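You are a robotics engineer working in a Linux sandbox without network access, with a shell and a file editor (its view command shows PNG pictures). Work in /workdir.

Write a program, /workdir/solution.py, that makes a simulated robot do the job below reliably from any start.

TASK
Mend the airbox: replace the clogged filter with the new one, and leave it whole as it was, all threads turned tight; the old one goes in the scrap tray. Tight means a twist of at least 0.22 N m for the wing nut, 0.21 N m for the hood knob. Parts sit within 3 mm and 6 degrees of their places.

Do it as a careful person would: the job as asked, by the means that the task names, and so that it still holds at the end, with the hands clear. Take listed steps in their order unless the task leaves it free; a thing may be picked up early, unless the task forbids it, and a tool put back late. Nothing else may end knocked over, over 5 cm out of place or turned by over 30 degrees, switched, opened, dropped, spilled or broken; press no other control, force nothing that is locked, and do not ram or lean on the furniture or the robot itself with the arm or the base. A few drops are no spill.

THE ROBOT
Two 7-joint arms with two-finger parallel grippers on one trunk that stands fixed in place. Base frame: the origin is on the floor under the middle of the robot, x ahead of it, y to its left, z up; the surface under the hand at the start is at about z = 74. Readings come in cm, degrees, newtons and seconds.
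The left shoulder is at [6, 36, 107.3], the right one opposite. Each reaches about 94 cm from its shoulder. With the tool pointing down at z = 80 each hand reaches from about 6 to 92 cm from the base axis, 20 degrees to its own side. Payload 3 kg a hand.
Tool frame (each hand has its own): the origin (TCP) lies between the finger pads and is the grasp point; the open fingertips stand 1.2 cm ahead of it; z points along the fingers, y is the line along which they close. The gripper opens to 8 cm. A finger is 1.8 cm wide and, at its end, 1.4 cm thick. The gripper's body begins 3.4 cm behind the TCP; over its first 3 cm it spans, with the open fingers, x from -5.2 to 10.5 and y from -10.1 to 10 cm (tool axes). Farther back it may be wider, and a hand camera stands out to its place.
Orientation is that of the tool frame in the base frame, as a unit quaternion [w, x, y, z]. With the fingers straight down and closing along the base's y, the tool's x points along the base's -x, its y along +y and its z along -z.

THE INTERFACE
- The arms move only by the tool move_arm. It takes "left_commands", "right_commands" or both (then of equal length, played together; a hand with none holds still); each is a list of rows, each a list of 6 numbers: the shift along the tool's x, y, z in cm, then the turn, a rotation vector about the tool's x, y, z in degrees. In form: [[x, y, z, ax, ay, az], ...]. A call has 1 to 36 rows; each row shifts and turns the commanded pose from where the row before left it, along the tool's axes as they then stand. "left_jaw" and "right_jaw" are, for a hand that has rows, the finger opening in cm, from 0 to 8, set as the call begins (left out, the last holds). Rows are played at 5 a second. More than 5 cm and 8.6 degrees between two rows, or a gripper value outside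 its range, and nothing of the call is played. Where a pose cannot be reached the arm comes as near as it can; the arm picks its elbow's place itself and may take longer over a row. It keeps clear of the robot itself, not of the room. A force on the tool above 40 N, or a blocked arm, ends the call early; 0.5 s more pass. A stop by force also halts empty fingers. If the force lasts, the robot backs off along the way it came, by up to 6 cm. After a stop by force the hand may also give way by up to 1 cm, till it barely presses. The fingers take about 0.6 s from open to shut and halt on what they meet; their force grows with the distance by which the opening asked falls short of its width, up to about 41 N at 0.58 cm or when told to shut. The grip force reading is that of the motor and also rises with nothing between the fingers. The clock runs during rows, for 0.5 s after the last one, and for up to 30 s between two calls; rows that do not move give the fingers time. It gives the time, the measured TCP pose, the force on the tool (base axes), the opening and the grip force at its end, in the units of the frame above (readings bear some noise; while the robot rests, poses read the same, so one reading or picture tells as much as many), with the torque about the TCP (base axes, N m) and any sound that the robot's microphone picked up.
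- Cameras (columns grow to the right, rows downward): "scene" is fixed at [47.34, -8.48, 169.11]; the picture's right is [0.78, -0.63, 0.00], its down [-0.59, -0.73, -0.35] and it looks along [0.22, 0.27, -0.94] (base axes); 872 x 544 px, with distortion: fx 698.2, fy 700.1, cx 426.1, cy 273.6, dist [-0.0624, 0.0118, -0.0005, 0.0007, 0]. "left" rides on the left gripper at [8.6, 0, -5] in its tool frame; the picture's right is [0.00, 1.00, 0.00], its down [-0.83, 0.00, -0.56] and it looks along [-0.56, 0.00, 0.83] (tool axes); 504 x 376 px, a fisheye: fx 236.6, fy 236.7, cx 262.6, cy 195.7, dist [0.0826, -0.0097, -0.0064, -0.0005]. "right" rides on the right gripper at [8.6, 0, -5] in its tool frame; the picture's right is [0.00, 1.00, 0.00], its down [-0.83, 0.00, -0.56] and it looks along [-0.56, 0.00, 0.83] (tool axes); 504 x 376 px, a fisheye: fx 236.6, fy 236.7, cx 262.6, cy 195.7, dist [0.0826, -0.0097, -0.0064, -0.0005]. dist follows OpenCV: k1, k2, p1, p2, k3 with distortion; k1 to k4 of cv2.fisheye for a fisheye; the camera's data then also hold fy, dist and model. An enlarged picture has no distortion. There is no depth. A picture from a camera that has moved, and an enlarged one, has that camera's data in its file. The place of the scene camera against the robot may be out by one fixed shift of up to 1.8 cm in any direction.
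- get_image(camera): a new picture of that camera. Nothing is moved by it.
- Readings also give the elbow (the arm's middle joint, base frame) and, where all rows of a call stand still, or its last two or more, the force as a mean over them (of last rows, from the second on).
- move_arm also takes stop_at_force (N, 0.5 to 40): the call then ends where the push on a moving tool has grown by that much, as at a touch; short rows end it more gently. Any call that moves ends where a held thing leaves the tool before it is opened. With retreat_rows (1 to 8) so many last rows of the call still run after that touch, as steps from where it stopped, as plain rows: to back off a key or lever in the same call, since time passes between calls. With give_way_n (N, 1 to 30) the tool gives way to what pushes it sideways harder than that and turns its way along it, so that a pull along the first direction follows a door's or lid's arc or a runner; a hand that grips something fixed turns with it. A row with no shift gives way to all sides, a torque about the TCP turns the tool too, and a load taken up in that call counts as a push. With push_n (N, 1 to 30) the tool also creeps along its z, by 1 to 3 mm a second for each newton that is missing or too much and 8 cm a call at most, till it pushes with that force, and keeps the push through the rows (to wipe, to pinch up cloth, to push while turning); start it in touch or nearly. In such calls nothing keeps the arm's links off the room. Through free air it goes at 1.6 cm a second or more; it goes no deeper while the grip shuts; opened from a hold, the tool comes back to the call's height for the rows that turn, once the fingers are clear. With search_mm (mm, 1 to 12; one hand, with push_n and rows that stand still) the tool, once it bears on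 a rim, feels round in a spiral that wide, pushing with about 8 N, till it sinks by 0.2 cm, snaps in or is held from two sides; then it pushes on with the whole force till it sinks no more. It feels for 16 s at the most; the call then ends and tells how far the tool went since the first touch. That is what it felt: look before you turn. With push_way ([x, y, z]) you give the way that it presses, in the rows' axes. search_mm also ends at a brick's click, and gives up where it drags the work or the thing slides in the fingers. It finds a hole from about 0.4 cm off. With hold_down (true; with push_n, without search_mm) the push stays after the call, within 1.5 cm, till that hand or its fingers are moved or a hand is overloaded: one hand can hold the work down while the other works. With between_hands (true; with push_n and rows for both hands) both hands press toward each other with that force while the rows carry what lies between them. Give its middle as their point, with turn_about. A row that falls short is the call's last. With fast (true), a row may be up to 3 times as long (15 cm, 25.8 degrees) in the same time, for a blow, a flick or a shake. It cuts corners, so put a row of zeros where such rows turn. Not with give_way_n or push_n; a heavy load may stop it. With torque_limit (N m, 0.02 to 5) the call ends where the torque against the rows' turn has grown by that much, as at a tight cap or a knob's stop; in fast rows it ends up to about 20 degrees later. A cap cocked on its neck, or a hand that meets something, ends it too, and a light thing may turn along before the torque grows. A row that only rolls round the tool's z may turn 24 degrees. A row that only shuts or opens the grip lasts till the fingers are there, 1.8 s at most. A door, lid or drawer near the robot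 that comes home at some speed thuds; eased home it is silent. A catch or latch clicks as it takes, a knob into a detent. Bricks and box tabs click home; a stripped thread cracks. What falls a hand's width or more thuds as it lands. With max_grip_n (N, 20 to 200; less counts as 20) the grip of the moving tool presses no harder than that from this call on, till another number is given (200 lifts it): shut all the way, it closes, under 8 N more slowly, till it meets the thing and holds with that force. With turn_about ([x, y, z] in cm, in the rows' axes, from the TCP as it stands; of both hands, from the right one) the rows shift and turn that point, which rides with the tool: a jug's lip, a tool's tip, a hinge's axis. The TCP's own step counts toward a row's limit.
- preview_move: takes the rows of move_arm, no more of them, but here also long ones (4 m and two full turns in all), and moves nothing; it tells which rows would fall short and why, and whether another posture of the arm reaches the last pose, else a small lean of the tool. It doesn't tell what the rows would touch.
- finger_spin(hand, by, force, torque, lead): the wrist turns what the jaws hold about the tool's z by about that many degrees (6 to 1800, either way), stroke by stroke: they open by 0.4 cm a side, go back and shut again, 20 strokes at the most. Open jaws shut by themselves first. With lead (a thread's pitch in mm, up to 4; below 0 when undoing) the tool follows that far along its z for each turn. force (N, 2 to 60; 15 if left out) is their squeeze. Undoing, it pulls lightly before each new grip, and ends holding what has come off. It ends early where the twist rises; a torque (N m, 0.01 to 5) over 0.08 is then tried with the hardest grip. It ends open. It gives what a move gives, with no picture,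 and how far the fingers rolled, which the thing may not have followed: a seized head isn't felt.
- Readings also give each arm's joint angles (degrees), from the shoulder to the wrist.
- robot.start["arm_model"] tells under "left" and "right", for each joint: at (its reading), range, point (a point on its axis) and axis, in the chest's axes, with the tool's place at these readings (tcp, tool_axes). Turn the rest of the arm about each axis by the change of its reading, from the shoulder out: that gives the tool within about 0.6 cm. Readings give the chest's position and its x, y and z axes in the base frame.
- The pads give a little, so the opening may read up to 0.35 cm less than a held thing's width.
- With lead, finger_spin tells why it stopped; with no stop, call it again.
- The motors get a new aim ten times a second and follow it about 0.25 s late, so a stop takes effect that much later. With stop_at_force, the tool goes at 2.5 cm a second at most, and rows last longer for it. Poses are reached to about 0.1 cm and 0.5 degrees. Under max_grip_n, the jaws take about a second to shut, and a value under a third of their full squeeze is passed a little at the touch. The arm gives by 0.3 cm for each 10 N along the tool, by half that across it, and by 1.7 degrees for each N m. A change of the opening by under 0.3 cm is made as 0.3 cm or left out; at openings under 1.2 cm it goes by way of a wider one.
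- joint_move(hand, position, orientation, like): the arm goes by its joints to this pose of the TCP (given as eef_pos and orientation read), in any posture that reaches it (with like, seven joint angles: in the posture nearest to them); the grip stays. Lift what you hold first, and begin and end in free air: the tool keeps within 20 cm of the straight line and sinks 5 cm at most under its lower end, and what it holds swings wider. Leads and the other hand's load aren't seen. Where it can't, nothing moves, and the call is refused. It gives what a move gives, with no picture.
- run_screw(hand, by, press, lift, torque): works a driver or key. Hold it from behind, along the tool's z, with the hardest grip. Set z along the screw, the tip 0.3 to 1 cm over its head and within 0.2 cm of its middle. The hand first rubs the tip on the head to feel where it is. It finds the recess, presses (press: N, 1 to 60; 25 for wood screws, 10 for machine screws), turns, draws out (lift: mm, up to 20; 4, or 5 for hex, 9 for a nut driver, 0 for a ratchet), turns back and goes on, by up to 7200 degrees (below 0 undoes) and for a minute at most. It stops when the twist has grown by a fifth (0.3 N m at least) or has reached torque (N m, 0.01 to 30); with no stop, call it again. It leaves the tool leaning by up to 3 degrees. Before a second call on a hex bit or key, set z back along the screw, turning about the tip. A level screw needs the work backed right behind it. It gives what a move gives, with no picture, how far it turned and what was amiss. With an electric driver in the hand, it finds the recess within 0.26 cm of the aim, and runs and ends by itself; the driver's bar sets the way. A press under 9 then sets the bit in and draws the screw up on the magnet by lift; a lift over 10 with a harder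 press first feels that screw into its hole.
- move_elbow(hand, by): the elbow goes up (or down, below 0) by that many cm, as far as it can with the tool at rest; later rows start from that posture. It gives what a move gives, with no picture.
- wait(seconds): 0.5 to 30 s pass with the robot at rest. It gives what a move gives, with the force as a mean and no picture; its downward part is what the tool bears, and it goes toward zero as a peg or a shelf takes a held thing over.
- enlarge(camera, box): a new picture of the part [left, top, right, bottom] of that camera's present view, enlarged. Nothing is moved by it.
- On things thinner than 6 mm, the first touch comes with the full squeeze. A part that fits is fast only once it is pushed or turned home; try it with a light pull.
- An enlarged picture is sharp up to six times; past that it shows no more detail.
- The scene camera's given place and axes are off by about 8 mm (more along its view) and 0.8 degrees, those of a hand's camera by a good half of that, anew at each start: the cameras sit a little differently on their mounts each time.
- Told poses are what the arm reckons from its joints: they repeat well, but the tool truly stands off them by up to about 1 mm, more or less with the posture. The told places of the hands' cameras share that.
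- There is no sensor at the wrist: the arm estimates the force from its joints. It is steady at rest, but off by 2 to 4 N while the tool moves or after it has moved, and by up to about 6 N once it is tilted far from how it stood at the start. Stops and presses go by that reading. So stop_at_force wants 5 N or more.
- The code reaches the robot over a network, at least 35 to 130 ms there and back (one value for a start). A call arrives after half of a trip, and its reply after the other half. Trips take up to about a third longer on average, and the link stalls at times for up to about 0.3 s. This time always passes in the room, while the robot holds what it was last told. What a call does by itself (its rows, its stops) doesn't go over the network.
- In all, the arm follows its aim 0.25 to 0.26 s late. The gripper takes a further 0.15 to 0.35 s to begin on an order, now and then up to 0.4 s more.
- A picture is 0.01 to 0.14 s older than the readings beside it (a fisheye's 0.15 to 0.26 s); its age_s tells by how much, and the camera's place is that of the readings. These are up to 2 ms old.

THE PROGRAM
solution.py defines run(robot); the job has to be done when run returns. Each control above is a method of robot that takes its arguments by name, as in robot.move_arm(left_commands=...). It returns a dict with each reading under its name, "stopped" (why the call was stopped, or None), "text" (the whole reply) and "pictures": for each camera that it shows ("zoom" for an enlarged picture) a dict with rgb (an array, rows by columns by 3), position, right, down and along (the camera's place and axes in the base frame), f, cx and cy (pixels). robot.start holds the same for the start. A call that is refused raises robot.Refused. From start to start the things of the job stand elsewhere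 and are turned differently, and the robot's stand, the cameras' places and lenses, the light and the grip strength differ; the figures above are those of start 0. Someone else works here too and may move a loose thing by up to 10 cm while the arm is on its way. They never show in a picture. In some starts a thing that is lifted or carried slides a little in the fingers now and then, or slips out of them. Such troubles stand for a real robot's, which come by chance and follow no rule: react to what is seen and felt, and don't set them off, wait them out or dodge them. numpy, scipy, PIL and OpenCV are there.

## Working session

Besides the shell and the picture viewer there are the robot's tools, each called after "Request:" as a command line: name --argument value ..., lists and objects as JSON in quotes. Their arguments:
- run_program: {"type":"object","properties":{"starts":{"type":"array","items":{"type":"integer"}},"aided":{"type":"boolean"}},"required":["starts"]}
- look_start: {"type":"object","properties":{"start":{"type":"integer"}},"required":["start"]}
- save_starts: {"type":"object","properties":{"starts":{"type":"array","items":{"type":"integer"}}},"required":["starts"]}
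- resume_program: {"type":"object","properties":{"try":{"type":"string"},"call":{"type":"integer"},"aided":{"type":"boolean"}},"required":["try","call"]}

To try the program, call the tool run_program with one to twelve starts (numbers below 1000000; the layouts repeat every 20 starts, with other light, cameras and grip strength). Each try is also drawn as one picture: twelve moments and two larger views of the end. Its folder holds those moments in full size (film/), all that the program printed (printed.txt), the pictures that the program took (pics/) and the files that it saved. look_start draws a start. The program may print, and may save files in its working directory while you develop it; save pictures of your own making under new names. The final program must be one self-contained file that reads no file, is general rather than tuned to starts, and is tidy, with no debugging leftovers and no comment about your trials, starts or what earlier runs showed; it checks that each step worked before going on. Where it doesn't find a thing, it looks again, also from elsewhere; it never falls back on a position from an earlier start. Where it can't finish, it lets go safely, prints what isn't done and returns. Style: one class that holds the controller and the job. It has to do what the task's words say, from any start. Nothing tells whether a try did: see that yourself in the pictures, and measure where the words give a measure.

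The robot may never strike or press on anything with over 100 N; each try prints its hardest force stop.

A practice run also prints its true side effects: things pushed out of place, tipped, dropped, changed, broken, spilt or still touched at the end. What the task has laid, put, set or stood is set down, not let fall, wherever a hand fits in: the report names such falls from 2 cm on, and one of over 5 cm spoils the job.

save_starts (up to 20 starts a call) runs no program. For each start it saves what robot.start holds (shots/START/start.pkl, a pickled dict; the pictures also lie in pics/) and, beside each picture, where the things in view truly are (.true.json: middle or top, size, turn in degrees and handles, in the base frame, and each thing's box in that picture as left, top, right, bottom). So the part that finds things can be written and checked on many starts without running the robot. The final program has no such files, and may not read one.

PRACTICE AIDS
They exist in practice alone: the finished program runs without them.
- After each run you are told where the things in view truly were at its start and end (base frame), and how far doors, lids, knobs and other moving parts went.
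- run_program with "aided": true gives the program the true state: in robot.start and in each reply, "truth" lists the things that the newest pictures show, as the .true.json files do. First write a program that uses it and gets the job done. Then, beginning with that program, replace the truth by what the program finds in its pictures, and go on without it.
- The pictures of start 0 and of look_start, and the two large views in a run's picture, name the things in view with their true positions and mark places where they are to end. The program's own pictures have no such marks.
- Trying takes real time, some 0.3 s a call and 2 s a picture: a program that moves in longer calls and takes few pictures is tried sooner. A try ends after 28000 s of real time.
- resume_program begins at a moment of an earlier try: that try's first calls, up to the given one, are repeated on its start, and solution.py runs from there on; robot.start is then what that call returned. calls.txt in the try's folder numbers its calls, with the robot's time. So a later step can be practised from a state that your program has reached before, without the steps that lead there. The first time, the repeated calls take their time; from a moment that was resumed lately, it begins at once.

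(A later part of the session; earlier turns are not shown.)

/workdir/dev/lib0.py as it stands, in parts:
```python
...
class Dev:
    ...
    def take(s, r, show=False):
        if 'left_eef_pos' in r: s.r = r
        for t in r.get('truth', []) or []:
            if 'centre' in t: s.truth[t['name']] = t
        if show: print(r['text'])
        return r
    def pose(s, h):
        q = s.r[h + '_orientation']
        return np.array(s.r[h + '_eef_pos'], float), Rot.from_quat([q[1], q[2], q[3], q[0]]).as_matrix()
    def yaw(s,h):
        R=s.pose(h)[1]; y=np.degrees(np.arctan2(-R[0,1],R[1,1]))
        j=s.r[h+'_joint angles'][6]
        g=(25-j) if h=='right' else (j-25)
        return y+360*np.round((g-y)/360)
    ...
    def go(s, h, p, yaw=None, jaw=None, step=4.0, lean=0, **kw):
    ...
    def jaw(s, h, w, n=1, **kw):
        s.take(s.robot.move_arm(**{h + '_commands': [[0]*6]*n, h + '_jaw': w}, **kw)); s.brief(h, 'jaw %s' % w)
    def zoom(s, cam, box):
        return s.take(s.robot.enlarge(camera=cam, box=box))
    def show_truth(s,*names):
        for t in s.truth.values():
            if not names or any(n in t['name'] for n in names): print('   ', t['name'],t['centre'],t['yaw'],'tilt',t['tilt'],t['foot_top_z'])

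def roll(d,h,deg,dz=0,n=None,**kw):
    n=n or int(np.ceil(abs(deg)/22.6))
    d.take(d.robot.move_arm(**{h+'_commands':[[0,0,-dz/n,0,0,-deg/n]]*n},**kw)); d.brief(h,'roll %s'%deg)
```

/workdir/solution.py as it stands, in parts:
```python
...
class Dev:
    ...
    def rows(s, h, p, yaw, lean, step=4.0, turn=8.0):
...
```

Request:
resume_program --try "016_start5" --call 357 --aided true

```text
start 5: the program crashed; ended at 740 s after 3 calls; force stops 0; side effects: air cover is still touched; picture: runs/017_start5/film.png
truly, at the start (base frame, cm): new filter middle [65.3, -22.0, 77.7], turned -179.0 degrees; red airbox hood middle [60.0, -10.0, 83.5], turned -90.0 degrees; hood knob middle [60.0, -10.0, 88.4], turned -90.0 degrees; scrap tray top [62.5, 11.5, 75.8], turned -90.0 degrees; airbox base middle [60.0, -10.0, 81.9], turned -90.0 degrees; airbox board middle [55.5, -10.0, 75.2], turned -90.0 degrees; scrap tray middle [62.5, 11.5, 76.8], turned -90.0 degrees
truly, at the end (base frame, cm): new filter middle [60.8, -10.7, 82.4], turned -91.0 degrees; filter retaining plate middle [61.3, -10.9, 85.1], turned -91.0 degrees; red airbox hood middle [61.2, -10.9, 84.0], turned -95.0 degrees; wing nut middle [61.5, -11.1, 86.6], turned -173.0 degrees; hood knob middle [47.8, -13.0, 76.3], turned -98.0 degrees; clogged filter middle [62.5, 11.8, 78.1], turned -90.0 degrees; scrap tray top [62.5, 11.5, 75.8], turned -90.0 degrees; airbox base middle [60.9, -10.7, 82.4], turned -91.0 degrees; airbox board middle [55.5, -10.0, 75.2], turned -90.0 degrees; scrap tray middle [62.5, 11.5, 76.8], turned -90.0 degrees; airbox leaflet middle [87.1, -5.4, 87.3], turned -87.0 degrees
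go [47.3  4.2 94. ] [47.42, 4.22, 93.99] yaw 109.95 z [-0.002 -0.003] F [-0.2, -0.6, -0.2] T [-0.02, -0.17, 0.02] w 7.98 g 0.0 j7 -55.1  
    red airbox hood [60.0, -10.1, 83.5] -90.0 tilt 0 [79.6, 87.5]
    hood knob [47.8, -13.0, 76.3] -98.0 tilt 0 [75.4, 77.2]
go [ 60.  -10.1  88. ] [60.3, -9.74, 88.89] yaw 90.64 z [0.025 0.014] F [0.7, 8.1, 15.9] T [0.0, -0.86, 0.09] w 7.98 g 1.0 j7 -53.2  
Traceback (most recent call last):
  File "solution.py", line 72, in run
    d.go(h,[x,y,88],w,jaw=8); d.take(robot.get_image(camera=h)); d.show_truth('hood')
    ~~~~^^^^^^^^^^^^^^^^^^^^
  File "solution.py", line 49, in go
    raise RuntimeError('short')
RuntimeError: short
```

```bash
cd /workdir; cat > dev/e12.py <<'E'
def run(robot):
    d = Dev(robot); h='right'
    bx,by=60,-10
    def st(tag):
        t=d.truth; r=d.r
        print(tag,'%.1f'%d.yaw(h), 'z',r['right_eef_pos'][2],'Tz',r['right_torque'][2], r['right_grip_width'], 'knob',t['hood knob']['yaw'],t['hood knob']['foot_top_z'],t['hood knob']['tilt'],'hood',t['red airbox hood']['yaw'],'base',t['airbox base']['yaw'],t['airbox base']['tilt'], (r['stopped'] or '')[:50], r.get('heard',''))
    d.take(robot.get_image(camera='scene')); d.show_truth('hood')
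    assert abs(d.truth['red airbox hood']['centre'][0]-60)<0.3
    d.go(h,[47.8,-13,94],0,jaw=5); d.take(robot.get_image(camera=h)); d.show_truth('hood')
    x,y=d.truth['hood knob']['centre'][:2]
    d.go(h,[x,y,80],0); d.take(robot.get_image(camera=h)); d.zoom(h, [160,130,360,330]);  d.show_truth('hood'); x,y=d.truth['hood knob']['centre'][:2]
    d.go(h,[x,y,80],0); d.go(h,[x,y,76.85],0); d.jaw(h,0)
    d.go(h,[x,y,91],0); d.go(h,[bx,by,91],200); d.go(h,[bx,by,90.5],200)
    d.zoom(h, [160,180,360,360]); d.show_truth('knob')
    d.go(h,[bx,by,89],200,step=0.15,stop_at_force=6); st('set')
    z=d.pose(h)[0][2]
    import io,contextlib
    for i in range(9):
      with contextlib.redirect_stdout(io.StringIO()):
        roll(d,h,-240,-0.053)
      st('stroke')
      with contextlib.redirect_stdout(io.StringIO()):
        d.jaw(h,4.2); roll(d,h,200-d.yaw(h)); z=max(z-0.053,88.95); d.go(h,[bx,by,z],200); d.jaw(h,0)
E
cat dev/lib0.py dev/e12.py > solution.py
```

```text
(no output)
```

Request:
resume_program --try "016_start5" --call 357 --aided true

```text
start 5: the program ran to its end; ended at 840 s after 59 calls; force stops 0; side effects: air knob is still touched; picture: runs/018_start5/film.png
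truly, at the start (base frame, cm): new filter middle [65.3, -22.0, 77.7], turned -179.0 degrees; red airbox hood middle [60.0, -10.0, 83.5], turned -90.0 degrees; hood knob middle [60.0, -10.0, 88.4], turned -90.0 degrees; scrap tray top [62.5, 11.5, 75.8], turned -90.0 degrees; airbox base middle [60.0, -10.0, 81.9], turned -90.0 degrees; airbox board middle [55.5, -10.0, 75.2], turned -90.0 degrees; scrap tray middle [62.5, 11.5, 76.8], turned -90.0 degrees
truly, at the end (base frame, cm): red airbox hood middle [59.9, -10.0, 83.6], turned -90.0 degrees; hood knob middle [60.0, -10.0, 88.4], turned 86.0 degrees; clogged filter middle [62.5, 11.8, 78.1], turned -90.0 degrees; scrap tray top [62.5, 11.5, 75.8], turned -90.0 degrees; airbox base middle [60.0, -10.0, 81.9], turned -90.0 degrees; airbox board middle [55.5, -10.0, 75.2], turned -90.0 degrees; scrap tray middle [62.5, 11.5, 76.8], turned -90.0 degrees; airbox leaflet middle [87.1, -5.4, 87.3], turned -87.0 degrees
 [ 47.8 -13.   94. ] [47.93, -12.88, 94.04] yaw -0.23 z [-0.006 -0.006] F [-0.8, 1.6, -0.6] T [-0.16, -0.16, -0.1] w 4.97 g 0.0 j7 29.2  
    red airbox hood [60.0, -10.1, 83.5] -90.0 tilt 0 [79.6, 87.5]
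    hood knob [47.8, -13.0, 76.3] -98.0 tilt 0 [75.4, 77.2]
go [ 47.8 -13.   80. ] [47.82, -12.99, 79.98] yaw 0.23 z [-0.     0.002] F [-1.3, 0.4, 1.2] T [0.03, -0.19, 0.07] w 4.97 g 0.0 j7 43.9  
    red airbox hood [60.0, -10.1, 83.5] -90.0 tilt 0 [79.6, 87.5]
    hood knob [47.8, -13.0, 76.3] -98.0 tilt 0 [75.4, 77.2]
go [ 47.8 -13.   80. ] [47.78, -12.98, 79.97] yaw 0.34 z [0.002 0.002] F [-0.7, 0.7, 1.6] T [-0.02, -0.1, 0.07] w 4.97 g 0.1 j7 44.0  
go [ 47.8  -13.    76.85] [47.78, -13.08, 76.88] yaw -0.23 z [0.002 0.002] F [-0.5, 0.9, 0.9] T [0.03, 0.01, 0.06] w 4.97 g 0.0 j7 48.5  
jaw 0 [47.78, -13.11, 76.86] yaw -0.23 z [0.002 0.002] F [-0.2, 0.3, 1.2] T [0.06, -0.01, 0.08] w 2.99 g 36.5 j7 48.4  
go [ 47.8 -13.   91. ] [47.78, -12.87, 90.98] yaw -0.34 z [-0.004 -0.002] F [0.1, 1.5, -1.2] T [-0.18, -0.25, 0.17] w 2.99 g 36.6 j7 31.9  
go [ 60 -10  91] [60.01, -9.97, 91.01] yaw 200.04 z [ 0.003 -0.004] F [-0.6, -0.2, 0.5] T [-0.09, 0.0, 0.12] w 2.91 g 34.4 j7 -152.7  
go [ 60.  -10.   90.5] [60.0, -9.97, 90.46] yaw 200.04 z [0.001 0.004] F [1.0, -0.3, 1.3] T [0.05, 0.11, 0.08] w 2.91 g 33.9 j7 -152.6  
    hood knob [60.0, -10.0, 89.9] 80.0 tilt 0 [89.0, 90.8]
go [ 60 -10  89] [60.06, -9.96, 89.47] yaw 200.04 z [0.004 0.003] F [0.7, 1.8, 0.8] T [-0.05, 0.16, 0.01] w 2.91 g 34.0 j7 -152.0 stopped in row 9 (right hand): the force on the tool changed by as muc 
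set 200.0 z 89.47 Tz 0.01 2.91 knob 81.0 [88.0, 89.8] 0 hood -90.0 base -91.0 0 stopped in row 9 (right hand): the force on the to 
stroke -39.4 z 89.42 Tz 0.06 2.89 knob -158.0 [87.9, 89.7] 0 hood -90.0 base -91.0 0  
stroke -40.5 z 89.38 Tz -0.01 3.02 knob -39.0 [87.9, 89.7] 1 hood -90.0 base -91.0 1  
stroke -40.5 z 89.26 Tz 0.03 2.94 knob 81.0 [87.8, 89.6] 0 hood -90.0 base -91.0 0  
stroke -40.3 z 89.25 Tz -0.17 2.89 knob -158.0 [87.8, 89.7] 1 hood -90.0 base -91.0 1  
stroke -40.2 z 89.26 Tz -0.03 3.02 knob -38.0 [87.7, 89.5] 0 hood -90.0 base -91.0 0  
stroke -40.1 z 89.19 Tz 0.15 2.94 knob 81.0 [87.7, 89.5] 0 hood -90.0 base -91.0 0  
stroke -40.6 z 89.1 Tz 0.09 2.81 knob -154.0 [87.6, 89.4] 0 hood -90.0 base -90.0 0  
stroke -40.7 z 88.98 Tz 0.14 2.99 knob -34.0 [87.5, 89.4] 0 hood -90.0 base -90.0 0  
stroke -39.9 z 89.0 Tz 0.18 2.96 knob 85.0 [87.5, 89.3] 0 hood -90.0 base -90.0 0
```

```bash
cd /workdir; cat > dev/e13.py <<'E'
def run(robot):
    d = Dev(robot); h='right'
    bx,by=60,-10
    def st(tag):
        t=d.truth; r=d.r
        print(tag,'%.1f'%d.yaw(h), 'z',r['right_eef_pos'][2],'Tz',r['right_torque'][2], r['right_grip_width'], r['right_grip_force'],'knob',t['hood knob']['yaw'],t['hood knob']['foot_top_z'][0],t['hood knob']['tilt'],'hood',t['red airbox hood']['yaw'],'base',t['airbox base']['yaw'],t['airbox base']['tilt'], (r['stopped'] or '')[:50], r.get('heard',''))
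    d.take(robot.get_image(camera=h)); st('0')
    import io,contextlib
    for i in range(2):
        for j in range(11):
            d.take(robot.move_arm(right_commands=[[0,0,0,0,0,5]]*4)); st('on')
        with contextlib.redirect_stdout(io.StringIO()):
            d.jaw(h,4.2); roll(d,h,200-d.yaw(h)); d.go(h,[bx,by,88.95],200); d.jaw(h,0)
E
cat dev/lib0.py dev/e13.py > solution.py; tail -3 runs/018_start5/calls.txt
```

```text
414 837.6 s move_arm
415 838.4 s move_arm
416 840.0 s move_arm
```

Request:
resume_program --try "018_start5" --call 416 --aided true

```text
start 5: the program ran to its end; ended at 878 s after 31 calls; force stops 0; side effects: air knob is still touched; picture: runs/019_start5/film.png
truly, at the start (base frame, cm): new filter middle [65.3, -22.0, 77.7], turned -179.0 degrees; red airbox hood middle [60.0, -10.0, 83.5], turned -90.0 degrees; hood knob middle [60.0, -10.0, 88.4], turned -90.0 degrees; scrap tray top [62.5, 11.5, 75.8], turned -90.0 degrees; airbox base middle [60.0, -10.0, 81.9], turned -90.0 degrees; airbox board middle [55.5, -10.0, 75.2], turned -90.0 degrees; scrap tray middle [62.5, 11.5, 76.8], turned -90.0 degrees
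truly, at the end (base frame, cm): red airbox hood middle [60.1, -10.0, 83.5], turned -91.0 degrees; hood knob middle [60.0, -10.0, 88.4], turned 4.0 degrees; clogged filter middle [62.5, 11.8, 78.1], turned -90.0 degrees; scrap tray top [62.5, 11.5, 75.8], turned -90.0 degrees; airbox base middle [60.0, -10.0, 81.9], turned -91.0 degrees; airbox board middle [55.5, -10.0, 75.2], turned -90.0 degrees; scrap tray middle [62.5, 11.5, 76.8], turned -90.0 degrees; airbox leaflet middle [87.1, -5.4, 87.3], turned -87.0 degrees
0 199.5 z 89.01 Tz 0.02 2.99 36.9 knob 101.0 87.5 0 hood -90.0 base -91.0 0  
on 179.9 z 89.0 Tz 0.15 2.99 37.2 knob 82.0 87.5 0 hood -91.0 base -91.0 0  
on 160.2 z 89.0 Tz 0.31 2.99 37.0 knob 62.0 87.5 0 hood -91.0 base -91.0 0  
on 140.1 z 89.0 Tz 0.42 3.02 36.8 knob 50.0 87.5 0 hood -91.0 base -91.0 0  
on 119.5 z 88.99 Tz -0.15 2.83 36.7 knob 50.0 87.5 0 hood -91.0 base -91.0 0  
on 100.7 z 88.99 Tz 0.64 2.81 37.1 knob 34.0 87.5 0 hood -91.0 base -91.0 0  
on 81.0 z 88.98 Tz 0.98 2.81 37.0 knob 15.0 87.5 0 hood -91.0 base -91.0 0  
on 60.7 z 88.98 Tz 0.51 2.99 37.2 knob 7.0 87.5 0 hood -91.0 base -91.0 0  
on 39.9 z 88.99 Tz 0.16 2.96 36.8 knob 7.0 87.5 0 hood -91.0 base -91.0 0  
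on 20.6 z 88.98 Tz 0.62 2.94 37.0 knob 6.0 87.5 0 hood -91.0 base -91.0 0  
on -0.0 z 88.99 Tz 0.25 2.99 37.2 knob 6.0 87.5 0 hood -91.0 base -91.0 0  
on -18.9 z 88.99 Tz 0.87 2.83 36.7 knob 6.0 87.5 0 hood -91.0 base -91.0 0  
on 180.5 z 88.84 Tz 0.19 3.02 37.4 knob 6.0 87.5 0 hood -91.0 base -91.0 0  
on 161.1 z 88.88 Tz 0.77 2.83 36.9 knob 6.0 87.5 0 hood -91.0 base -91.0 0  
on 140.5 z 88.87 Tz 0.45 3.02 36.6 knob 5.0 87.5 0 hood -91.0 base -91.0 0  
on 119.6 z 88.86 Tz -0.11 2.83 36.9 knob 5.0 87.5 0 hood -91.0 base -91.0 0  
on 100.6 z 88.85 Tz 0.52 3.02 36.3 knob 5.0 87.5 0 hood -91.0 base -91.0 0  
on 79.6 z 88.84 Tz 0.16 2.91 37.1 knob 5.0 87.5 0 hood -91.0 base -91.0 0  
on 60.9 z 88.85 Tz 0.66 2.96 37.1 knob 5.0 87.5 0 hood -91.0 base -91.0 0  
on 39.8 z 88.85 Tz 0.3 2.99 36.3 knob 4.0 87.5 0 hood -91.0 base -91.0 0  
on 20.9 z 88.86 Tz 0.49 2.91 36.8 knob 4.0 87.5 0 hood -91.0 base -91.0 0  
on -0.0 z 88.86 Tz 0.31 3.02 37.0 knob 4.0 87.5 0 hood -91.0 base -91.0 0  
on -18.9 z 88.85 Tz 0.66 2.81 37.1 knob 4.0 87.5 0 hood -91.0 base -91.0 0
```

```bash
cd /workdir; df -h . | tail -1; ls runs/010_start5/film runs/018_start5/pics runs/010_start5/pics | head -60; python3 - <<'E'
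from PIL import Image
a=Image.open('/workdir/shots/8/pics/000_scene.png').crop((100,0,480,330)).resize((760,660),Image.LANCZOS)
b=Image.open('/workdir/shots/1/pics/000_scene.png').crop((500,0,872,330)).resize((744,660),Image.LANCZOS)
M=Image.new('RGB',(1504,660)); M.paste(a,(0,0)); M.paste(b,(760,0)); M.save('/tmp/m.png')
E
```

```text
/dev/vda        252G  1.6G   80G   2% /
runs/010_start5/film:
00_323s.png
01_342s.png
02_342s.png
03_360s.png
04_360s.png
05_380s.png
06_380s.png
07_401s.png
08_401s.png
09_423s.png
10_423s.png
11_434s.png

runs/010_start5/pics:
184_zoom.json
184_zoom.png
201_right.json
201_right.png
203_zoom.json
203_zoom.png
210_zoom.json
210_zoom.png
212_zoom.json
212_zoom.png
215_zoom.json
215_zoom.png
218_zoom.json
218_zoom.png
223_right.json
223_right.png
225_right.json
225_right.png
229_zoom.json
229_zoom.png

runs/018_start5/pics:
400_scene.json
400_scene.png
402_right.json
402_right.png
404_right.json
404_right.png
405_zoom.json
405_zoom.png
412_zoom.json
412_zoom.png
```

View /tmp/m.png

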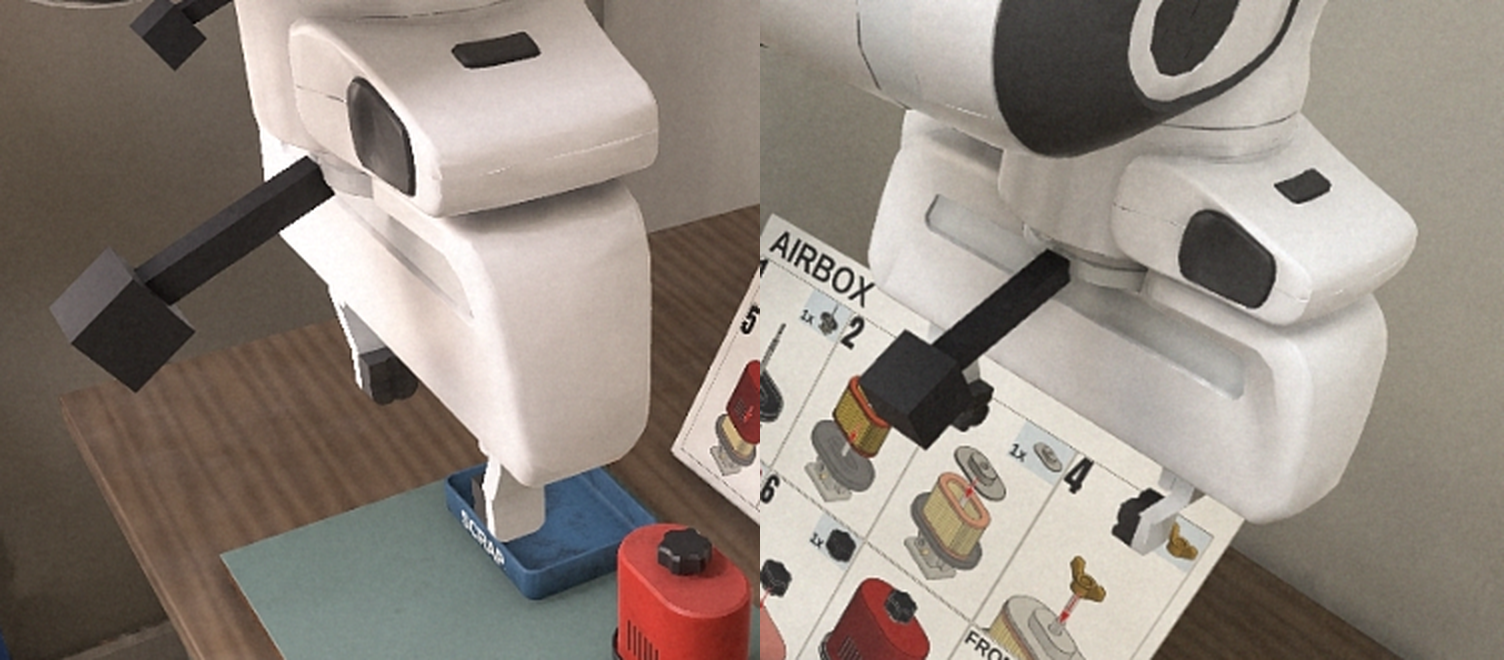

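```bash
cd /workdir; cat > dev/lib1.py <<'E'
import numpy as np, cv2, pickle, time
from types import SimpleNamespace as NS
from scipy.spatial.transform import Rotation
np.set_printoptions(precision=2, suppress=True, linewidth=200)
SIDE={'right':1,'left':-1}
def rot(axes,*deg): return Rotation.from_euler(axes, deg if len(deg)>1 else deg[0], degrees=True).as_matrix()
def tool_axes(a): return rot('z',a[0]) @ np.diag([-1.,1.,-1.]) @ rot('YZ',-a[1],a[2])
def project(pic, pts):
    q=(np.atleast_2d(pts)-pic['position']) @ np.array([pic['right'],pic['down'],pic['along']]).T
    r=np.hypot(q[:,0],q[:,1])+1e-9
    if pic.get('model')=='fisheye':
        th=np.arctan2(r,q[:,2]); k=pic['dist']; s=th*(1+k[0]*th**2+k[1]*th**4+k[2]*th**6+k[3]*th**8)/r
    else: s=1/q[:,2]
    return np.c_[pic['cx']+pic['f']*s*q[:,0], pic['cy']+pic.get('fy',pic['f'])*s*q[:,1]]
class Dev:
    def __init__(s, robot):
        s.robot=robot; s.truth={}; s.log=[]; s.r=robot.start; s.take(robot.start)
        if 'left_eef_pos' not in s.r: s.take(robot.wait(seconds=0.5))
        s.h={}; s.lens={}
        for h in SIDE:
            p,R=s.pose(h); y=np.degrees(np.arctan2(-R[0,1],R[1,1])); g=SIDE[h]*(25-s.r[h+'_joint angles'][6])
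            s.h[h]=NS(p=p,R=R,a=np.array([y+360*np.round((g-y)/360),np.degrees(np.arctan2(-R[2,0],-R[2,2])),0.]))
            s.lens[h]=(robot.start.get('pictures') or {}).get(h) or s.take(robot.get_image(camera=h))['pictures'][h]
    def take(s,r):
        if 'left_eef_pos' in r: s.r=r
        for t in r.get('truth',[]) or []:
            if 'centre' in t: s.truth[t['name']]=t
        return r
    def pose(s,h):
        q=s.r[h+'_orientation']
        return np.array(s.r[h+'_eef_pos'],float), Rotation.from_quat([q[1],q[2],q[3],q[0]]).as_matrix()
    def move(s,h,p=None,yaw=None,lean=None,jaw=None,step=4.,**kw):
        H=s.h[h]; p=H.p if p is None else np.array(p,float)
        a=np.array([H.a[0] if yaw is None else yaw, H.a[1] if lean is None else lean,0.])
        d=p-H.p; da=a-H.a
        pure=np.hypot(*d[:2])<1e-6 and abs(a[1])+abs(H.a[1])<1e-6 and abs(H.R[2,2]+1)<1e-9
        n=int(max(1,np.ceil(np.linalg.norm(d)/step),np.ceil(np.linalg.norm(da)/(22.6 if pure else 8))))
        way=[(H.p+d*(i+1)/n,H.a+da*(i+1)/n) for i in range(n)]
        if jaw is not None: kw[h+'_jaw']=jaw
        while way:
            part,way=way[:36],way[36:]; rows=[]
            for q,b in part:
                R=tool_axes(b); rows.append([float(v) for v in np.r_[H.R.T@(q-H.p),Rotation.from_matrix(H.R.T@R).as_rotvec(degrees=True)]])
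                H.p,H.R,H.a=q,R,b
            s.take(s.robot.move_arm(**{h+'_commands':rows},**kw))
            q,R=s.pose(h)
            if s.r['stopped']:
                H.a=min((b for _,b in part),key=lambda b:np.abs(tool_axes(b)-R).sum()); H.p,H.R=q,R
                return s.r['stopped']
            if np.linalg.norm(q-H.p)>0.8: raise RuntimeError('short %s %s'%(q,H.p))
    def settle(s,h,p,tol=0.03,n=4):
        out=[]
        for i in range(n):
            e=np.array(p)-s.pose(h)[0]; out.append(np.round(e,2).tolist())
            if np.hypot(*e[:2])<tol: break
            s.move(h,s.h[h].p+[e[0],e[1],0])
        return out
    def jaw(s,h,w,**kw): s.take(s.robot.move_arm(**{h+'_commands':[[0]*6],h+'_jaw':w},**kw)); return s.r[h+'_grip_width']
    def zoom(s,h,c,rad,tag):
        p,R=s.pose(h); cam=dict(s.lens[h],position=p+R@[8.6,0,-5],right=R@[0,1,0],down=R@[-.83,0,-.56],along=R@[-.56,0,.83])
        u=project(cam,np.array(c)+rad*np.r_[np.eye(3),-np.eye(3),[cam['right']],[-cam['right']],[cam['down']],[-cam['down']]]); m=(u.min(0)+u.max(0))/2; w=max(np.ptp(u,axis=0).max()/2,42)
        w=min(w,187); m=np.clip(m,w,[503-w,375-w])
        r=s.take(s.robot.enlarge(camera=h,box=[int(v) for v in np.r_[m-w,m+w]])); s.keep(r,'zoom',h,tag)
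    def full(s,h,tag,cam=None): s.keep(s.take(s.robot.get_image(camera=cam or h)),cam or h,h,tag)
    def keep(s,r,name,h,tag):
        pic=dict(r['pictures'][name]); pic['png']=cv2.imencode('.png',pic.pop('rgb'))[1]
        s.log.append(dict(tag=tag,hand=h,pic=pic,pose=s.pose(h),w=s.r[h+'_grip_width'],joints=s.r[h+'_joint angles'],truth=dict(s.truth)))
    def save(s): pickle.dump(s.log,open('log.pkl','wb'))
    def T(s,name): return np.array(s.truth[name]['centre']), s.truth[name]['yaw']
E
cat > dev/e14.py <<'E'
KN,HO,NU,PL,OF,NF,BA='hood knob','red airbox hood','wing nut','filter retaining plate','clogged filter','new filter','airbox base'
def run(robot):
    d=Dev(robot)
    try: job(d,robot)
    finally: d.save()
def job(d,robot):
    d.full('right','scene','scene')
    bx,by=d.T('scrap tray')[0][:2]-[2.5,21.5]
    h='right' if by<=0 else 'left'; o='left' if h=='right' else 'right'; S=SIDE[h]
    d.move(o,[40,45*S,108]); d.move(h,[bx,by,104]); d.full(h,'top')
    def orbit(tag,c,rad,zs,us=(-40,40,120,200)):
        us=list(us)
        for z in zs:
            if abs(S*us[0]-d.h[h].a[0])>abs(S*us[-1]-d.h[h].a[0]): us.reverse()
            d.move(h,[c[0],c[1],z])
            for u in us: d.move(h,yaw=S*u); d.zoom(h,c,rad,tag)
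    def near(y,per=180,u=70): return y+per*np.round((S*u-y)/per)
    def up(z): p=d.h[h].p; return d.move(h,[p[0],p[1],z],step=2)
    def pick(name,z,yaw,jaw,hover,lean=0,off=0):
        for k in range(3):
            c,y=d.T(name); w=yaw(y); c=c[:2]+off*tool_axes([w,0,0])[:2,0]
            d.move(h,[*c,max(hover,d.h[h].p[2])],w,lean,jaw=jaw); d.move(h,[*c,hover]); d.zoom(h,d.T(name)[0],6,'pre '+name)
            if np.linalg.norm(d.T(name)[0][:2]+off*tool_axes([w,0,0])[:2,0]-c)<0.25: break
            print('moved',name); up(94)
        d.move(h,[*c,z+0.6],step=2); print('  settle',d.settle(h,[*c,z+0.6])); d.move(h,d.h[h].p-[0,0,.6]); print('pick',name,d.pose(h)[0]-[*c,z],d.jaw(h,0),d.r[h+'_grip_force'])
        d.zoom(h,d.T(name)[0],SZ[name],'gripped '+name)
    def rel(name):
        p,R=d.pose(h); return R.T@(d.T(name)[0]-p), d.truth[name]['tilt']
    def carry(name,c,z,yaw=None):
        r0=rel(name); why=up(z) or d.move(h,[*c,z],yaw)
        d.zoom(h,d.pose(h)[0]+d.pose(h)[1]@r0[0],SZ[name],'held '+name); print('carry',name,r0,rel(name),why)
        if why: d.full(h,'drop'); d.full(h,'drop','scene'); raise RuntimeError('dropped')
    def put(name,c,z,jaw):
        d.move(h,[*c,z+.8]); d.move(h,[*c,z-.6],step=.25,stop_at_force=6); print('put',name,d.pose(h)[0][2]); d.jaw(h,jaw); up(90)
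    def unscrew(name,z,turn,n,w0,rise):
        for i in range(n):
            if i: d.jaw(h,5); d.move(h,[bx,by,z+rise*i],w0); d.jaw(h,0)
            else: d.move(h,[bx,by,z],w0)
            d.move(h,[bx,by,z+rise*(i+1)],w0+turn)
        print('unscrewed',name,d.truth[name]['foot_top_z'])
    SZ={KN:2.4,HO:6.8,NU:2.4,PL:4.6,OF:5.4,NF:5.4}
    lo=-40 if S>0 else -200
    spots={KN:(bx-13,by+S*2),HO:(bx-13,by-S*26),NU:(bx-13,by+S*10),PL:(bx-13,by-S*7)}
    if np.linalg.norm(d.T(NF)[0][:2]-spots[HO])<13: spots[HO]=(bx-14,by+S*22)
    orbit('whole',[bx,by,84],7,[103,94])
    pick(KN,88.95,lambda y:lo,5,92); unscrew(KN,88.95,240,10,lo,.053)
    d.zoom(h,[bx,by,86],6,'lift0 knob'); up(d.h[h].p[2]+.6); d.zoom(h,[bx,by,86],6,'lift1 knob')
    carry(KN,spots[KN],91.5,0); put(KN,spots[KN],76.85,5); orbit('board '+KN,d.T(KN)[0],2.4,[87.5]); d.move(h,yaw=0); orbit('board '+KN,d.T(KN)[0],2.4,[80],(-40,40)); up(94)
    orbit('hood only',[bx,by,84],7,[94])
    pick(HO,85.7,lambda y:near(y),8,92); carry(HO,spots[HO],96.5,0); put(HO,spots[HO],81.5,8); orbit('board '+HO,d.T(HO)[0],6.8,[90]); up(94)
    orbit('open',[bx,by,84],6,[94]); orbit('open near',[bx,by,86],3,[90])
    ny=d.T(NU)[1]; print('nut yaw',ny)
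    w0=near(ny+90,180,45)-90 if S<0 else near(ny+90,180,0)
    w0=ny+90+180*np.round((lo+20-ny-90)/180); print('w0',w0)
    pick(NU,86.85,lambda y:w0,5,90); unscrew(NU,86.85,180,14,w0,.04)
    d.zoom(h,[bx,by,85],5,'lift0 nut'); up(d.h[h].p[2]+.6); d.zoom(h,[bx,by,85],5,'lift1 nut')
    carry(NU,spots[NU],91,0); put(NU,spots[NU],76.85,5); orbit('board '+NU,d.T(NU)[0],2.4,[87.5]); d.move(h,yaw=0); orbit('board '+NU,d.T(NU)[0],2.4,[80],(-40,40)); up(92)
    pick(PL,86.0,lambda y:near(y),4,91); carry(PL,spots[PL],92,0); put(PL,spots[PL],77.6,4); orbit('board '+PL,d.T(PL)[0],4.6,[87.5]); d.move(h,yaw=0); orbit('board '+PL,d.T(PL)[0],4.6,[81],(-40,40)); up(92)
    orbit('filter on',[bx,by,83],6,[92])
    main=h
    def swap(n):
        nonlocal h,S
        if n!=h: up(100); d.move(h,[40,-45*S,108],0,0); h=n; S=SIDE[h]
    swap('left'); d.move(h,[bx,by,100],-90)
    pick(OF,83.3,lambda y:near(y),7,92,25,1); tray=d.T('scrap tray')[0][:2]+[0,1]; carry(OF,tray,93.5); put(OF,tray,79.5,6.5); d.move(h,lean=0); orbit('tray '+OF,d.T(OF)[0],9,[92]); up(95)
    swap('right'); d.move(h,[bx,by,100],0); orbit('bare',[bx,by,82],7,[92]); orbit('board '+NF,d.T(NF)[0],5.4,[92]); 
    away=np.degrees(np.arctan2(*(np.array([bx,by])-d.T(NF)[0][:2])[::-1]))
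    pick(NF,79.1,lambda y:near(y,180,np.clip(away,45,120)),7,86,25,1); carry(NF,(bx,by-1),93.5,90)
    def probe(name,ztop,zend,offs,yaw,step=.25):
        r0=rel(name)[0]; R=d.pose(h)[1]; base=d.T(BA)[0][:2]-(R@r0)[:2]
        for o in offs:
            c=base+tool_axes([yaw,0,0])[:2,:2]@o
            d.move(h,[*c,ztop],yaw); d.settle(h,[*c,ztop]); e=d.pose(h)[0][:2]-c
            why=d.move(h,d.h[h].p-[0,0,ztop-zend],step=step,stop_at_force=6); z=d.pose(h)[0][2]
            d.zoom(h,d.T(name)[0],SZ[name]+1,'probe '+name)
            print('probe',name,o,'err',e,d.pose(h)[0][:2]-c,'z',z,'part',d.T(name),d.truth[name]['foot_top_z'][0],'base',d.T(BA),d.truth[BA]['tilt'],'rel',rel(name),bool(why))
            if o is not offs[-1]: up(ztop)
    up(85); probe(NF,85,82.6,[[.45,0],[.3,0],[0,.3],[0,.2],[0,0]],90); d.jaw(h,6.5); up(93); d.move(h,lean=0)
    swap(main); d.move(h,[bx,by,96],0); orbit('new on',[bx,by,83],6,[92])
    pick(PL,77.6,lambda y:near(y,180,0),4,82); carry(PL,(bx,by),91.3,S*90)
    probe(PL,91,85.5,[[.45,0],[.3,0],[0,.3],[0,0]],S*90); d.jaw(h,4); up(92)
    pick(NU,76.9,lambda y:near(y+90,180,0),5,81); carry(NU,(bx,by),90.8,w0+180)
    probe(NU,90.4,86.9,[[.45,0],[.3,0],[.2,0],[0,.3],[0,.2],[0,0]],w0+180)
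    z=d.pose(h)[0][2]
    for i in range(13):
        if i: d.jaw(h,5); d.move(h,[bx,by,max(z-.045*i,86.85)],w0+180); d.jaw(h,0)
        d.move(h,yaw=w0)
    print('nut',d.truth[NU]); d.jaw(h,5); up(92)
    pick(HO,81.5,lambda y:near(y,180,0),8,87); carry(HO,(bx,by),96,S*90)
    up(88); probe(HO,87.6,85.0,[[.45,0],[.3,0],[.2,0],[0,.3],[0,.2],[0,0]],S*90); d.jaw(h,8); up(94)
    pick(KN,76.85,lambda y:0,5,81); carry(KN,(bx,by),91,S*90)
    probe(KN,90.4,89.0,[[.45,0],[.3,0],[.2,0],[0,.3],[0,.2],[.1,0],[0,0]],S*90,.15); d.jaw(h,5); up(94)
E
cat dev/lib1.py dev/e14.py > solution.py
```

```text
(no output)
```

Request:
run_program --starts '[10,7,16]' --aided true

```text
start 10: the program crashed; ended at 353 s after 283 calls; force stops 0; side effects: none; picture: runs/020_start10/film.png
truly, at the start (base frame, cm): new filter middle [68.5, -7.7, 77.7], turned 99.0 degrees; red airbox hood middle [60.0, 10.0, 83.5], turned -90.0 degrees; hood knob middle [60.0, 10.0, 88.4], turned -90.0 degrees; scrap tray top [62.5, 31.5, 75.8], turned -90.0 degrees; scrap tray middle [62.5, 31.5, 76.8], turned -90.0 degrees; airbox base middle [60.0, 10.0, 81.9], turned -90.0 degrees; airbox board middle [55.5, 10.0, 75.2], turned -90.0 degrees
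truly, at the end (base frame, cm): new filter middle [68.5, -7.7, 77.7], turned 99.0 degrees; filter retaining plate middle [47.0, 17.0, 76.2], turned 0.0 degrees; red airbox hood middle [47.0, 36.0, 79.3], turned 0.0 degrees; wing nut middle [47.0, 0.1, 76.1], turned -88.0 degrees; hood knob middle [46.8, 7.9, 76.3], turned 113.0 degrees; clogged filter middle [60.0, 10.0, 81.9], turned -88.0 degrees; scrap tray top [62.5, 31.5, 75.8], turned -90.0 degrees; airbox base middle [60.0, 10.0, 81.9], turned -89.0 degrees; airbox board middle [55.5, 10.0, 75.2], turned -90.0 degrees; airbox leaflet middle [83.9, 13.6, 87.3], turned -88.0 degrees; scrap tray middle [62.5, 31.5, 76.8], turned -90.0 degrees; spark plug packet middle [53.0, -62.5, 75.0], turned -6.0 degrees; service kit box left front ear middle [47.6, -73.0, 74.1], turned to -0.0 degrees (shut 90.0, open 0.0); fuel filter packet middle [65.0, -62.5, 75.0], turned -85.0 degrees
truly, parts that move: service kit box left front ear turns from 90 (shut) to 0 (open) degrees: -0 at the start, -0 to -0 on the way, -0 at the end
  settle [[0.04, 0.03, -0.01], [-0.07, 0.04, -0.02], [0.03, 0.05, -0.03], [0.05, -0.06, -0.03]]
pick hood knob [ 0.05 -0.04  0.02] 2.81 41.5
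unscrewed hood knob [88.0, 89.8]
carry hood knob (array([-0.03,  0.04,  0.1 ]), 0) (array([ 0.03, -0.02, -0.01]), 0) None
put hood knob 76.66
  settle [[-0.01, 0.03, -0.04], [0.01, 0.05, -0.07], [0.01, -0.07, -0.06], [0.01, 0.06, -0.07]]
pick red airbox hood [0.02 0.05 0.01] 5.78 41.3
carry red airbox hood (array([-0.04, -0.02,  2.13]), 0) (array([0.01, 0.06, 2.12]), 0) None
put red airbox hood 81.53
nut yaw -89.0
w0 -179.0
  settle [[-0.02, 0.01, 0.1]]
pick wing nut [ 0.01  0.01 -0.15] 3.27 41.0
unscrewed wing nut [86.0, 87.5]
carry wing nut (array([0.09, 0.01, 0.42]), 0) (array([-0.01,  0.05,  0.51]), 0) None
put wing nut 76.68
  settle [[0.02, 0.05, 0.01], [0.06, -0.07, 0.03], [-0.05, 0.04, 0.04], [-0.05, 0.04, 0.04]]
pick filter retaining plate [-0.04  0.04 -0.04] 1.91 41.0
carry filter retaining plate (array([-0.04,  0.03,  1.35]), 0) (array([-0.02,  0.02,  1.33]), 0) None
put filter retaining plate 77.56
Traceback (most recent call last):
  File "solution.py", line 73, in run
    try: job(d,robot)
         ~~~^^^^^^^^^
  File "solution.py", line 133, in job
    swap('left'); d.move(h,[bx,by,100],-90)
                  ~~~~~~^^^^^^^^^^^^^^^^^^^
  File "solution.py", line 45, in move
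    s.take(s.robot.move_arm(**{h+'_commands':rows},**kw))
           ~~~~~~~~~~~~~~~~^^^^^^^^^^^^^^^^^^^^^^^^^^^^^
Refused: row 1 steps farther than a row can; nothing moved

start 7: the program crashed; ended at 432 s after 346 calls; force stops 0; side effects: none; picture: runs/020_start7/film.png
truly, at the start (base frame, cm): new filter middle [53.6, -31.2, 77.7], turned 12.0 degrees; red airbox hood middle [50.0, -5.0, 83.5], turned -90.0 degrees; hood knob middle [50.0, -5.0, 88.4], turned -90.0 degrees; scrap tray top [52.5, 16.5, 75.8], turned -90.0 degrees; scrap tray middle [52.5, 16.5, 76.8], turned -90.0 degrees; airbox base middle [50.0, -5.0, 81.9], turned -90.0 degrees; airbox leaflet middle [76.7, -1.4, 87.3], turned -86.0 degrees; airbox board middle [45.5, -5.0, 75.2], turned -90.0 degrees
truly, at the end (base frame, cm): new filter middle [49.8, -32.2, 77.7], turned 26.0 degrees; filter retaining plate middle [36.9, -12.0, 76.2], turned -180.0 degrees; red airbox hood middle [36.3, -30.0, 79.3], turned -175.0 degrees; wing nut middle [36.9, 5.0, 76.1], turned 91.0 degrees; hood knob middle [37.0, -2.9, 76.3], turned -52.0 degrees; clogged filter middle [52.5, 16.3, 78.1], turned -90.0 degrees; scrap tray top [52.5, 16.5, 75.8], turned -90.0 degrees; airbox base middle [50.0, -5.0, 81.9], turned -89.0 degrees; airbox board middle [45.5, -5.0, 75.2], turned -90.0 degrees; airbox leaflet middle [76.7, -1.4, 87.3], turned -86.0 degrees; scrap tray middle [52.5, 16.5, 76.8], turned -90.0 degrees
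  settle [[-0.02, 0.02, 0.04]]
pick hood knob [ 0.02 -0.01 -0.01] 3.0 41.4
unscrewed hood knob [88.0, 89.8]
carry hood knob (array([ 0.01, -0.03,  0.03]), 0) (array([0.01, 0.03, 0.1 ]), 0) None
put hood knob 76.61
  settle [[0.09, -0.04, 0.07], [-0.05, 0.07, 0.05], [0.05, 0.04, 0.06], [0.0, -0.09, 0.07]]
pick red airbox hood [ 0.03 -0.07 -0.05] 5.76 41.5
carry red airbox hood (array([-0.06, -0.09,  2.06]), 0) (array([-0.01,  0.  ,  2.17]), 1) None
put red airbox hood 81.51
nut yaw -89.0
w0 1.0
  settle [[-0.02, 0.01, 0.16]]
pick wing nut [ 0.02 -0.03 -0.11] 3.27 42.2
unscrewed wing nut [85.9, 87.4]
carry wing nut (array([ 0.05, -0.06,  0.4 ]), 0) (array([0.08, 0.08, 0.41]), 0) None
put wing nut 76.62
  settle [[0.02, 0.16, 0.04], [0.06, -0.02, 0.03], [-0.07, -0.04, 0.04], [-0.03, 0.06, 0.04]]
pick filter retaining plate [-0.05 -0.02 -0.03] 1.88 42.6
carry filter retaining plate (array([-0.02, -0.05,  1.38]), 0) (array([-0.02,  0.11,  1.4 ]), 0) None
put filter retaining plate 77.6
  settle [[-0.06, 0.12, 0.12], [0.01, 0.06, 0.11], [0.03, -0.06, 0.08], [0.03, 0.06, 0.08]]
pick clogged filter [ 0.03 -0.01 -0.04] 4.34 42.0
carry clogged filter (array([-0.33, -0.03,  1.66]), 0) (array([-0.35,  0.  ,  1.66]), 0) None
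put clogged filter 79.47
  settle [[0.01, -0.12, -0.04], [0.03, 0.05, 0.08], [-0.06, -0.01, 0.05], [0.0, 0.05, 0.07]]
pick new filter [ 0.01  0.04 -0.07] 4.35 42.2
carry new filter (array([-0.34,  0.08,  1.61]), 0) (array([ 8.03, -0.16, 10.29]), 0) stopped in row 7 (right hand): the held thing left the tool; the commanded pose is now the measured one
Traceback (most recent call last):
  File "solution.py", line 73, in run
    try: job(d,robot)
         ~~~^^^^^^^^^
  File "solution.py", line 137, in job
    pick(NF,79.1,lambda y:near(y,180,np.clip(away,45,120)),7,86,25,1); carry(NF,(bx,by-1),93.5,90)
                                                                       ~~~~~^^^^^^^^^^^^^^^^^^^^^^
  File "solution.py", line 101, in carry
    if why: d.full(h,'drop'); d.full(h,'drop','scene'); raise RuntimeError('dropped')
                                                        ^^^^^^^^^^^^^^^^^^^^^^^^^^^^^
RuntimeError: dropped

start 16: the program ran to its end; ended at 826 s after 658 calls; force stops 0; side effects: none; picture: runs/020_start16/film.png
truly, at the start (base frame, cm): new filter middle [60.0, -15.2, 77.7], turned -34.0 degrees; red airbox hood middle [65.0, 0.0, 83.5], turned -90.0 degrees; hood knob middle [65.0, 0.0, 88.4], turned -90.0 degrees; scrap tray top [67.5, 21.5, 75.8], turned -90.0 degrees; scrap tray middle [67.5, 21.5, 76.8], turned -90.0 degrees; airbox base middle [65.0, 0.0, 81.9], turned -90.0 degrees; airbox board middle [60.5, 0.0, 75.2], turned -90.0 degrees
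truly, at the end (base frame, cm): new filter middle [65.0, 1.1, 82.3], turned -90.0 degrees; red airbox hood middle [65.1, 0.9, 85.0], turned -90.0 degrees; wing nut middle [54.5, -7.6, 76.0], turned 126.0 degrees; hood knob middle [65.0, 0.9, 89.9], turned 38.0 degrees; clogged filter middle [67.5, 21.3, 78.1], turned -90.0 degrees; scrap tray top [67.5, 21.5, 75.8], turned -90.0 degrees; airbox base middle [65.0, 1.0, 82.3], turned -90.0 degrees; airbox board middle [60.5, 0.0, 75.2], turned -90.0 degrees; airbox leaflet middle [90.0, 0.5, 87.3], turned -83.0 degrees; scrap tray middle [67.5, 21.5, 76.8], turned -90.0 degrees
 -0.01] z 87.16 part (array([65. ,  0.3, 85.2]), -90.0) 80.8 base (array([64.9,  0.7, 82.4]), -90.0) 8 rel (array([-0.44,  0.09,  1.96]), 6) True
probe red airbox hood [0.2, 0] err [ 0.   -0.02] [ 0.05 -0.08] z 87.28 part (array([65.1,  0.3, 85.3]), -90.0) 80.9 base (array([65. ,  0.7, 82.4]), -90.0) 10 rel (array([-0.39,  0.04,  1.98]), 6) True
probe red airbox hood [0, 0.3] err [ 0.04 -0.02] [0.05 0.  ] z 87.22 part (array([64.8,  0.6, 85.3]), -90.0) 80.9 base (array([65. ,  0.8, 82.3]), -90.0) 11 rel (array([-0.42,  0.02,  1.92]), 6) True
probe red airbox hood [0, 0.2] err [0.   0.01] [0.04 0.  ] z 87.22 part (array([64.8,  0.6, 85.3]), -90.0) 80.9 base (array([65. ,  1. , 82.3]), -90.0) 11 rel (array([-0.41,  0.12,  1.92]), 6) True
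probe red airbox hood [0, 0] err [-0.04 -0.01] [-0.03  0.12] z 87.16 part (array([65. ,  0.6, 85.2]), -90.0) 80.8 base (array([65. ,  1.1, 82.3]), -90.0) 10 rel (array([-0.32,  0.05,  1.96]), 5) True
  settle [[0.01, 0.09, -0.0], [-0.03, 0.0, 0.02], [0.01, 0.0, 0.01]]
pick hood knob [ 0.    0.   -0.03] 2.97 38.4
carry hood knob (array([-0.01,  0.1 ,  0.52]), 0) (array([-0.18,  0.01,  0.61]), 0) None
probe hood knob [0.45, 0] err [-0.02  0.01] [ 0.06 -0.05] z 90.37 part (array([65. ,  0.5, 89.9]), 38.0) 89.0 base (array([65. ,  1. , 82.3]), -90.0) 10 rel (array([-0.19,  0.07,  0.47]), 0) True
probe hood knob [0.3, 0] err [0.04 0.03] [0.01 0.03] z 90.41 part (array([65. ,  0.7, 89.9]), 38.0) 89.0 base (array([65. ,  1. , 82.3]), -90.0) 10 rel (array([-0.16,  0.02,  0.51]), 0) True
probe hood knob [0.2, 0] err [0.   0.03] [0.02 0.05] z 90.39 part (array([65. ,  0.8, 89.9]), 38.0) 89.0 base (array([65. ,  1. , 82.3]), -90.0) 10 rel (array([-0.14,  0.03,  0.49]), 1) True
probe hood knob [0, 0.3] err [-0.01 -0.05] [ 0.01 -0.02] z 90.4 part (array([64.6,  1. , 89.9]), 38.0) 89.0 base (array([65. ,  1. , 82.3]), -90.0) 10 rel (array([-0.21,  0.12,  0.5 ]), 0) True
probe hood knob [0, 0.2] err [0.   0.02] [0.02 0.05] z 90.41 part (array([64.7,  1. , 89.9]), 38.0) 89.0 base (array([65. ,  1. , 82.3]), -90.0) 10 rel (array([-0.14,  0.13,  0.51]), 0) True
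probe hood knob [0.1, 0] err [-0.03 -0.06] [-0.01 -0.04] z 90.41 part (array([64.9,  0.9, 89.9]), 38.0) 89.0 base (array([65. ,  1. , 82.3]), -90.0) 10 rel (array([-0.23,  0.1 ,  0.51]), 1) True
probe hood knob [0, 0] err [ 0.08 -0.02] [ 0.08 -0.01] z 90.42 part (array([65. ,  1. , 89.9]), 38.0) 89.0 base (array([65. ,  1. , 82.3]), -90.0) 10 rel (array([-0.2 ,  0.09,  0.52]), 0) True
```

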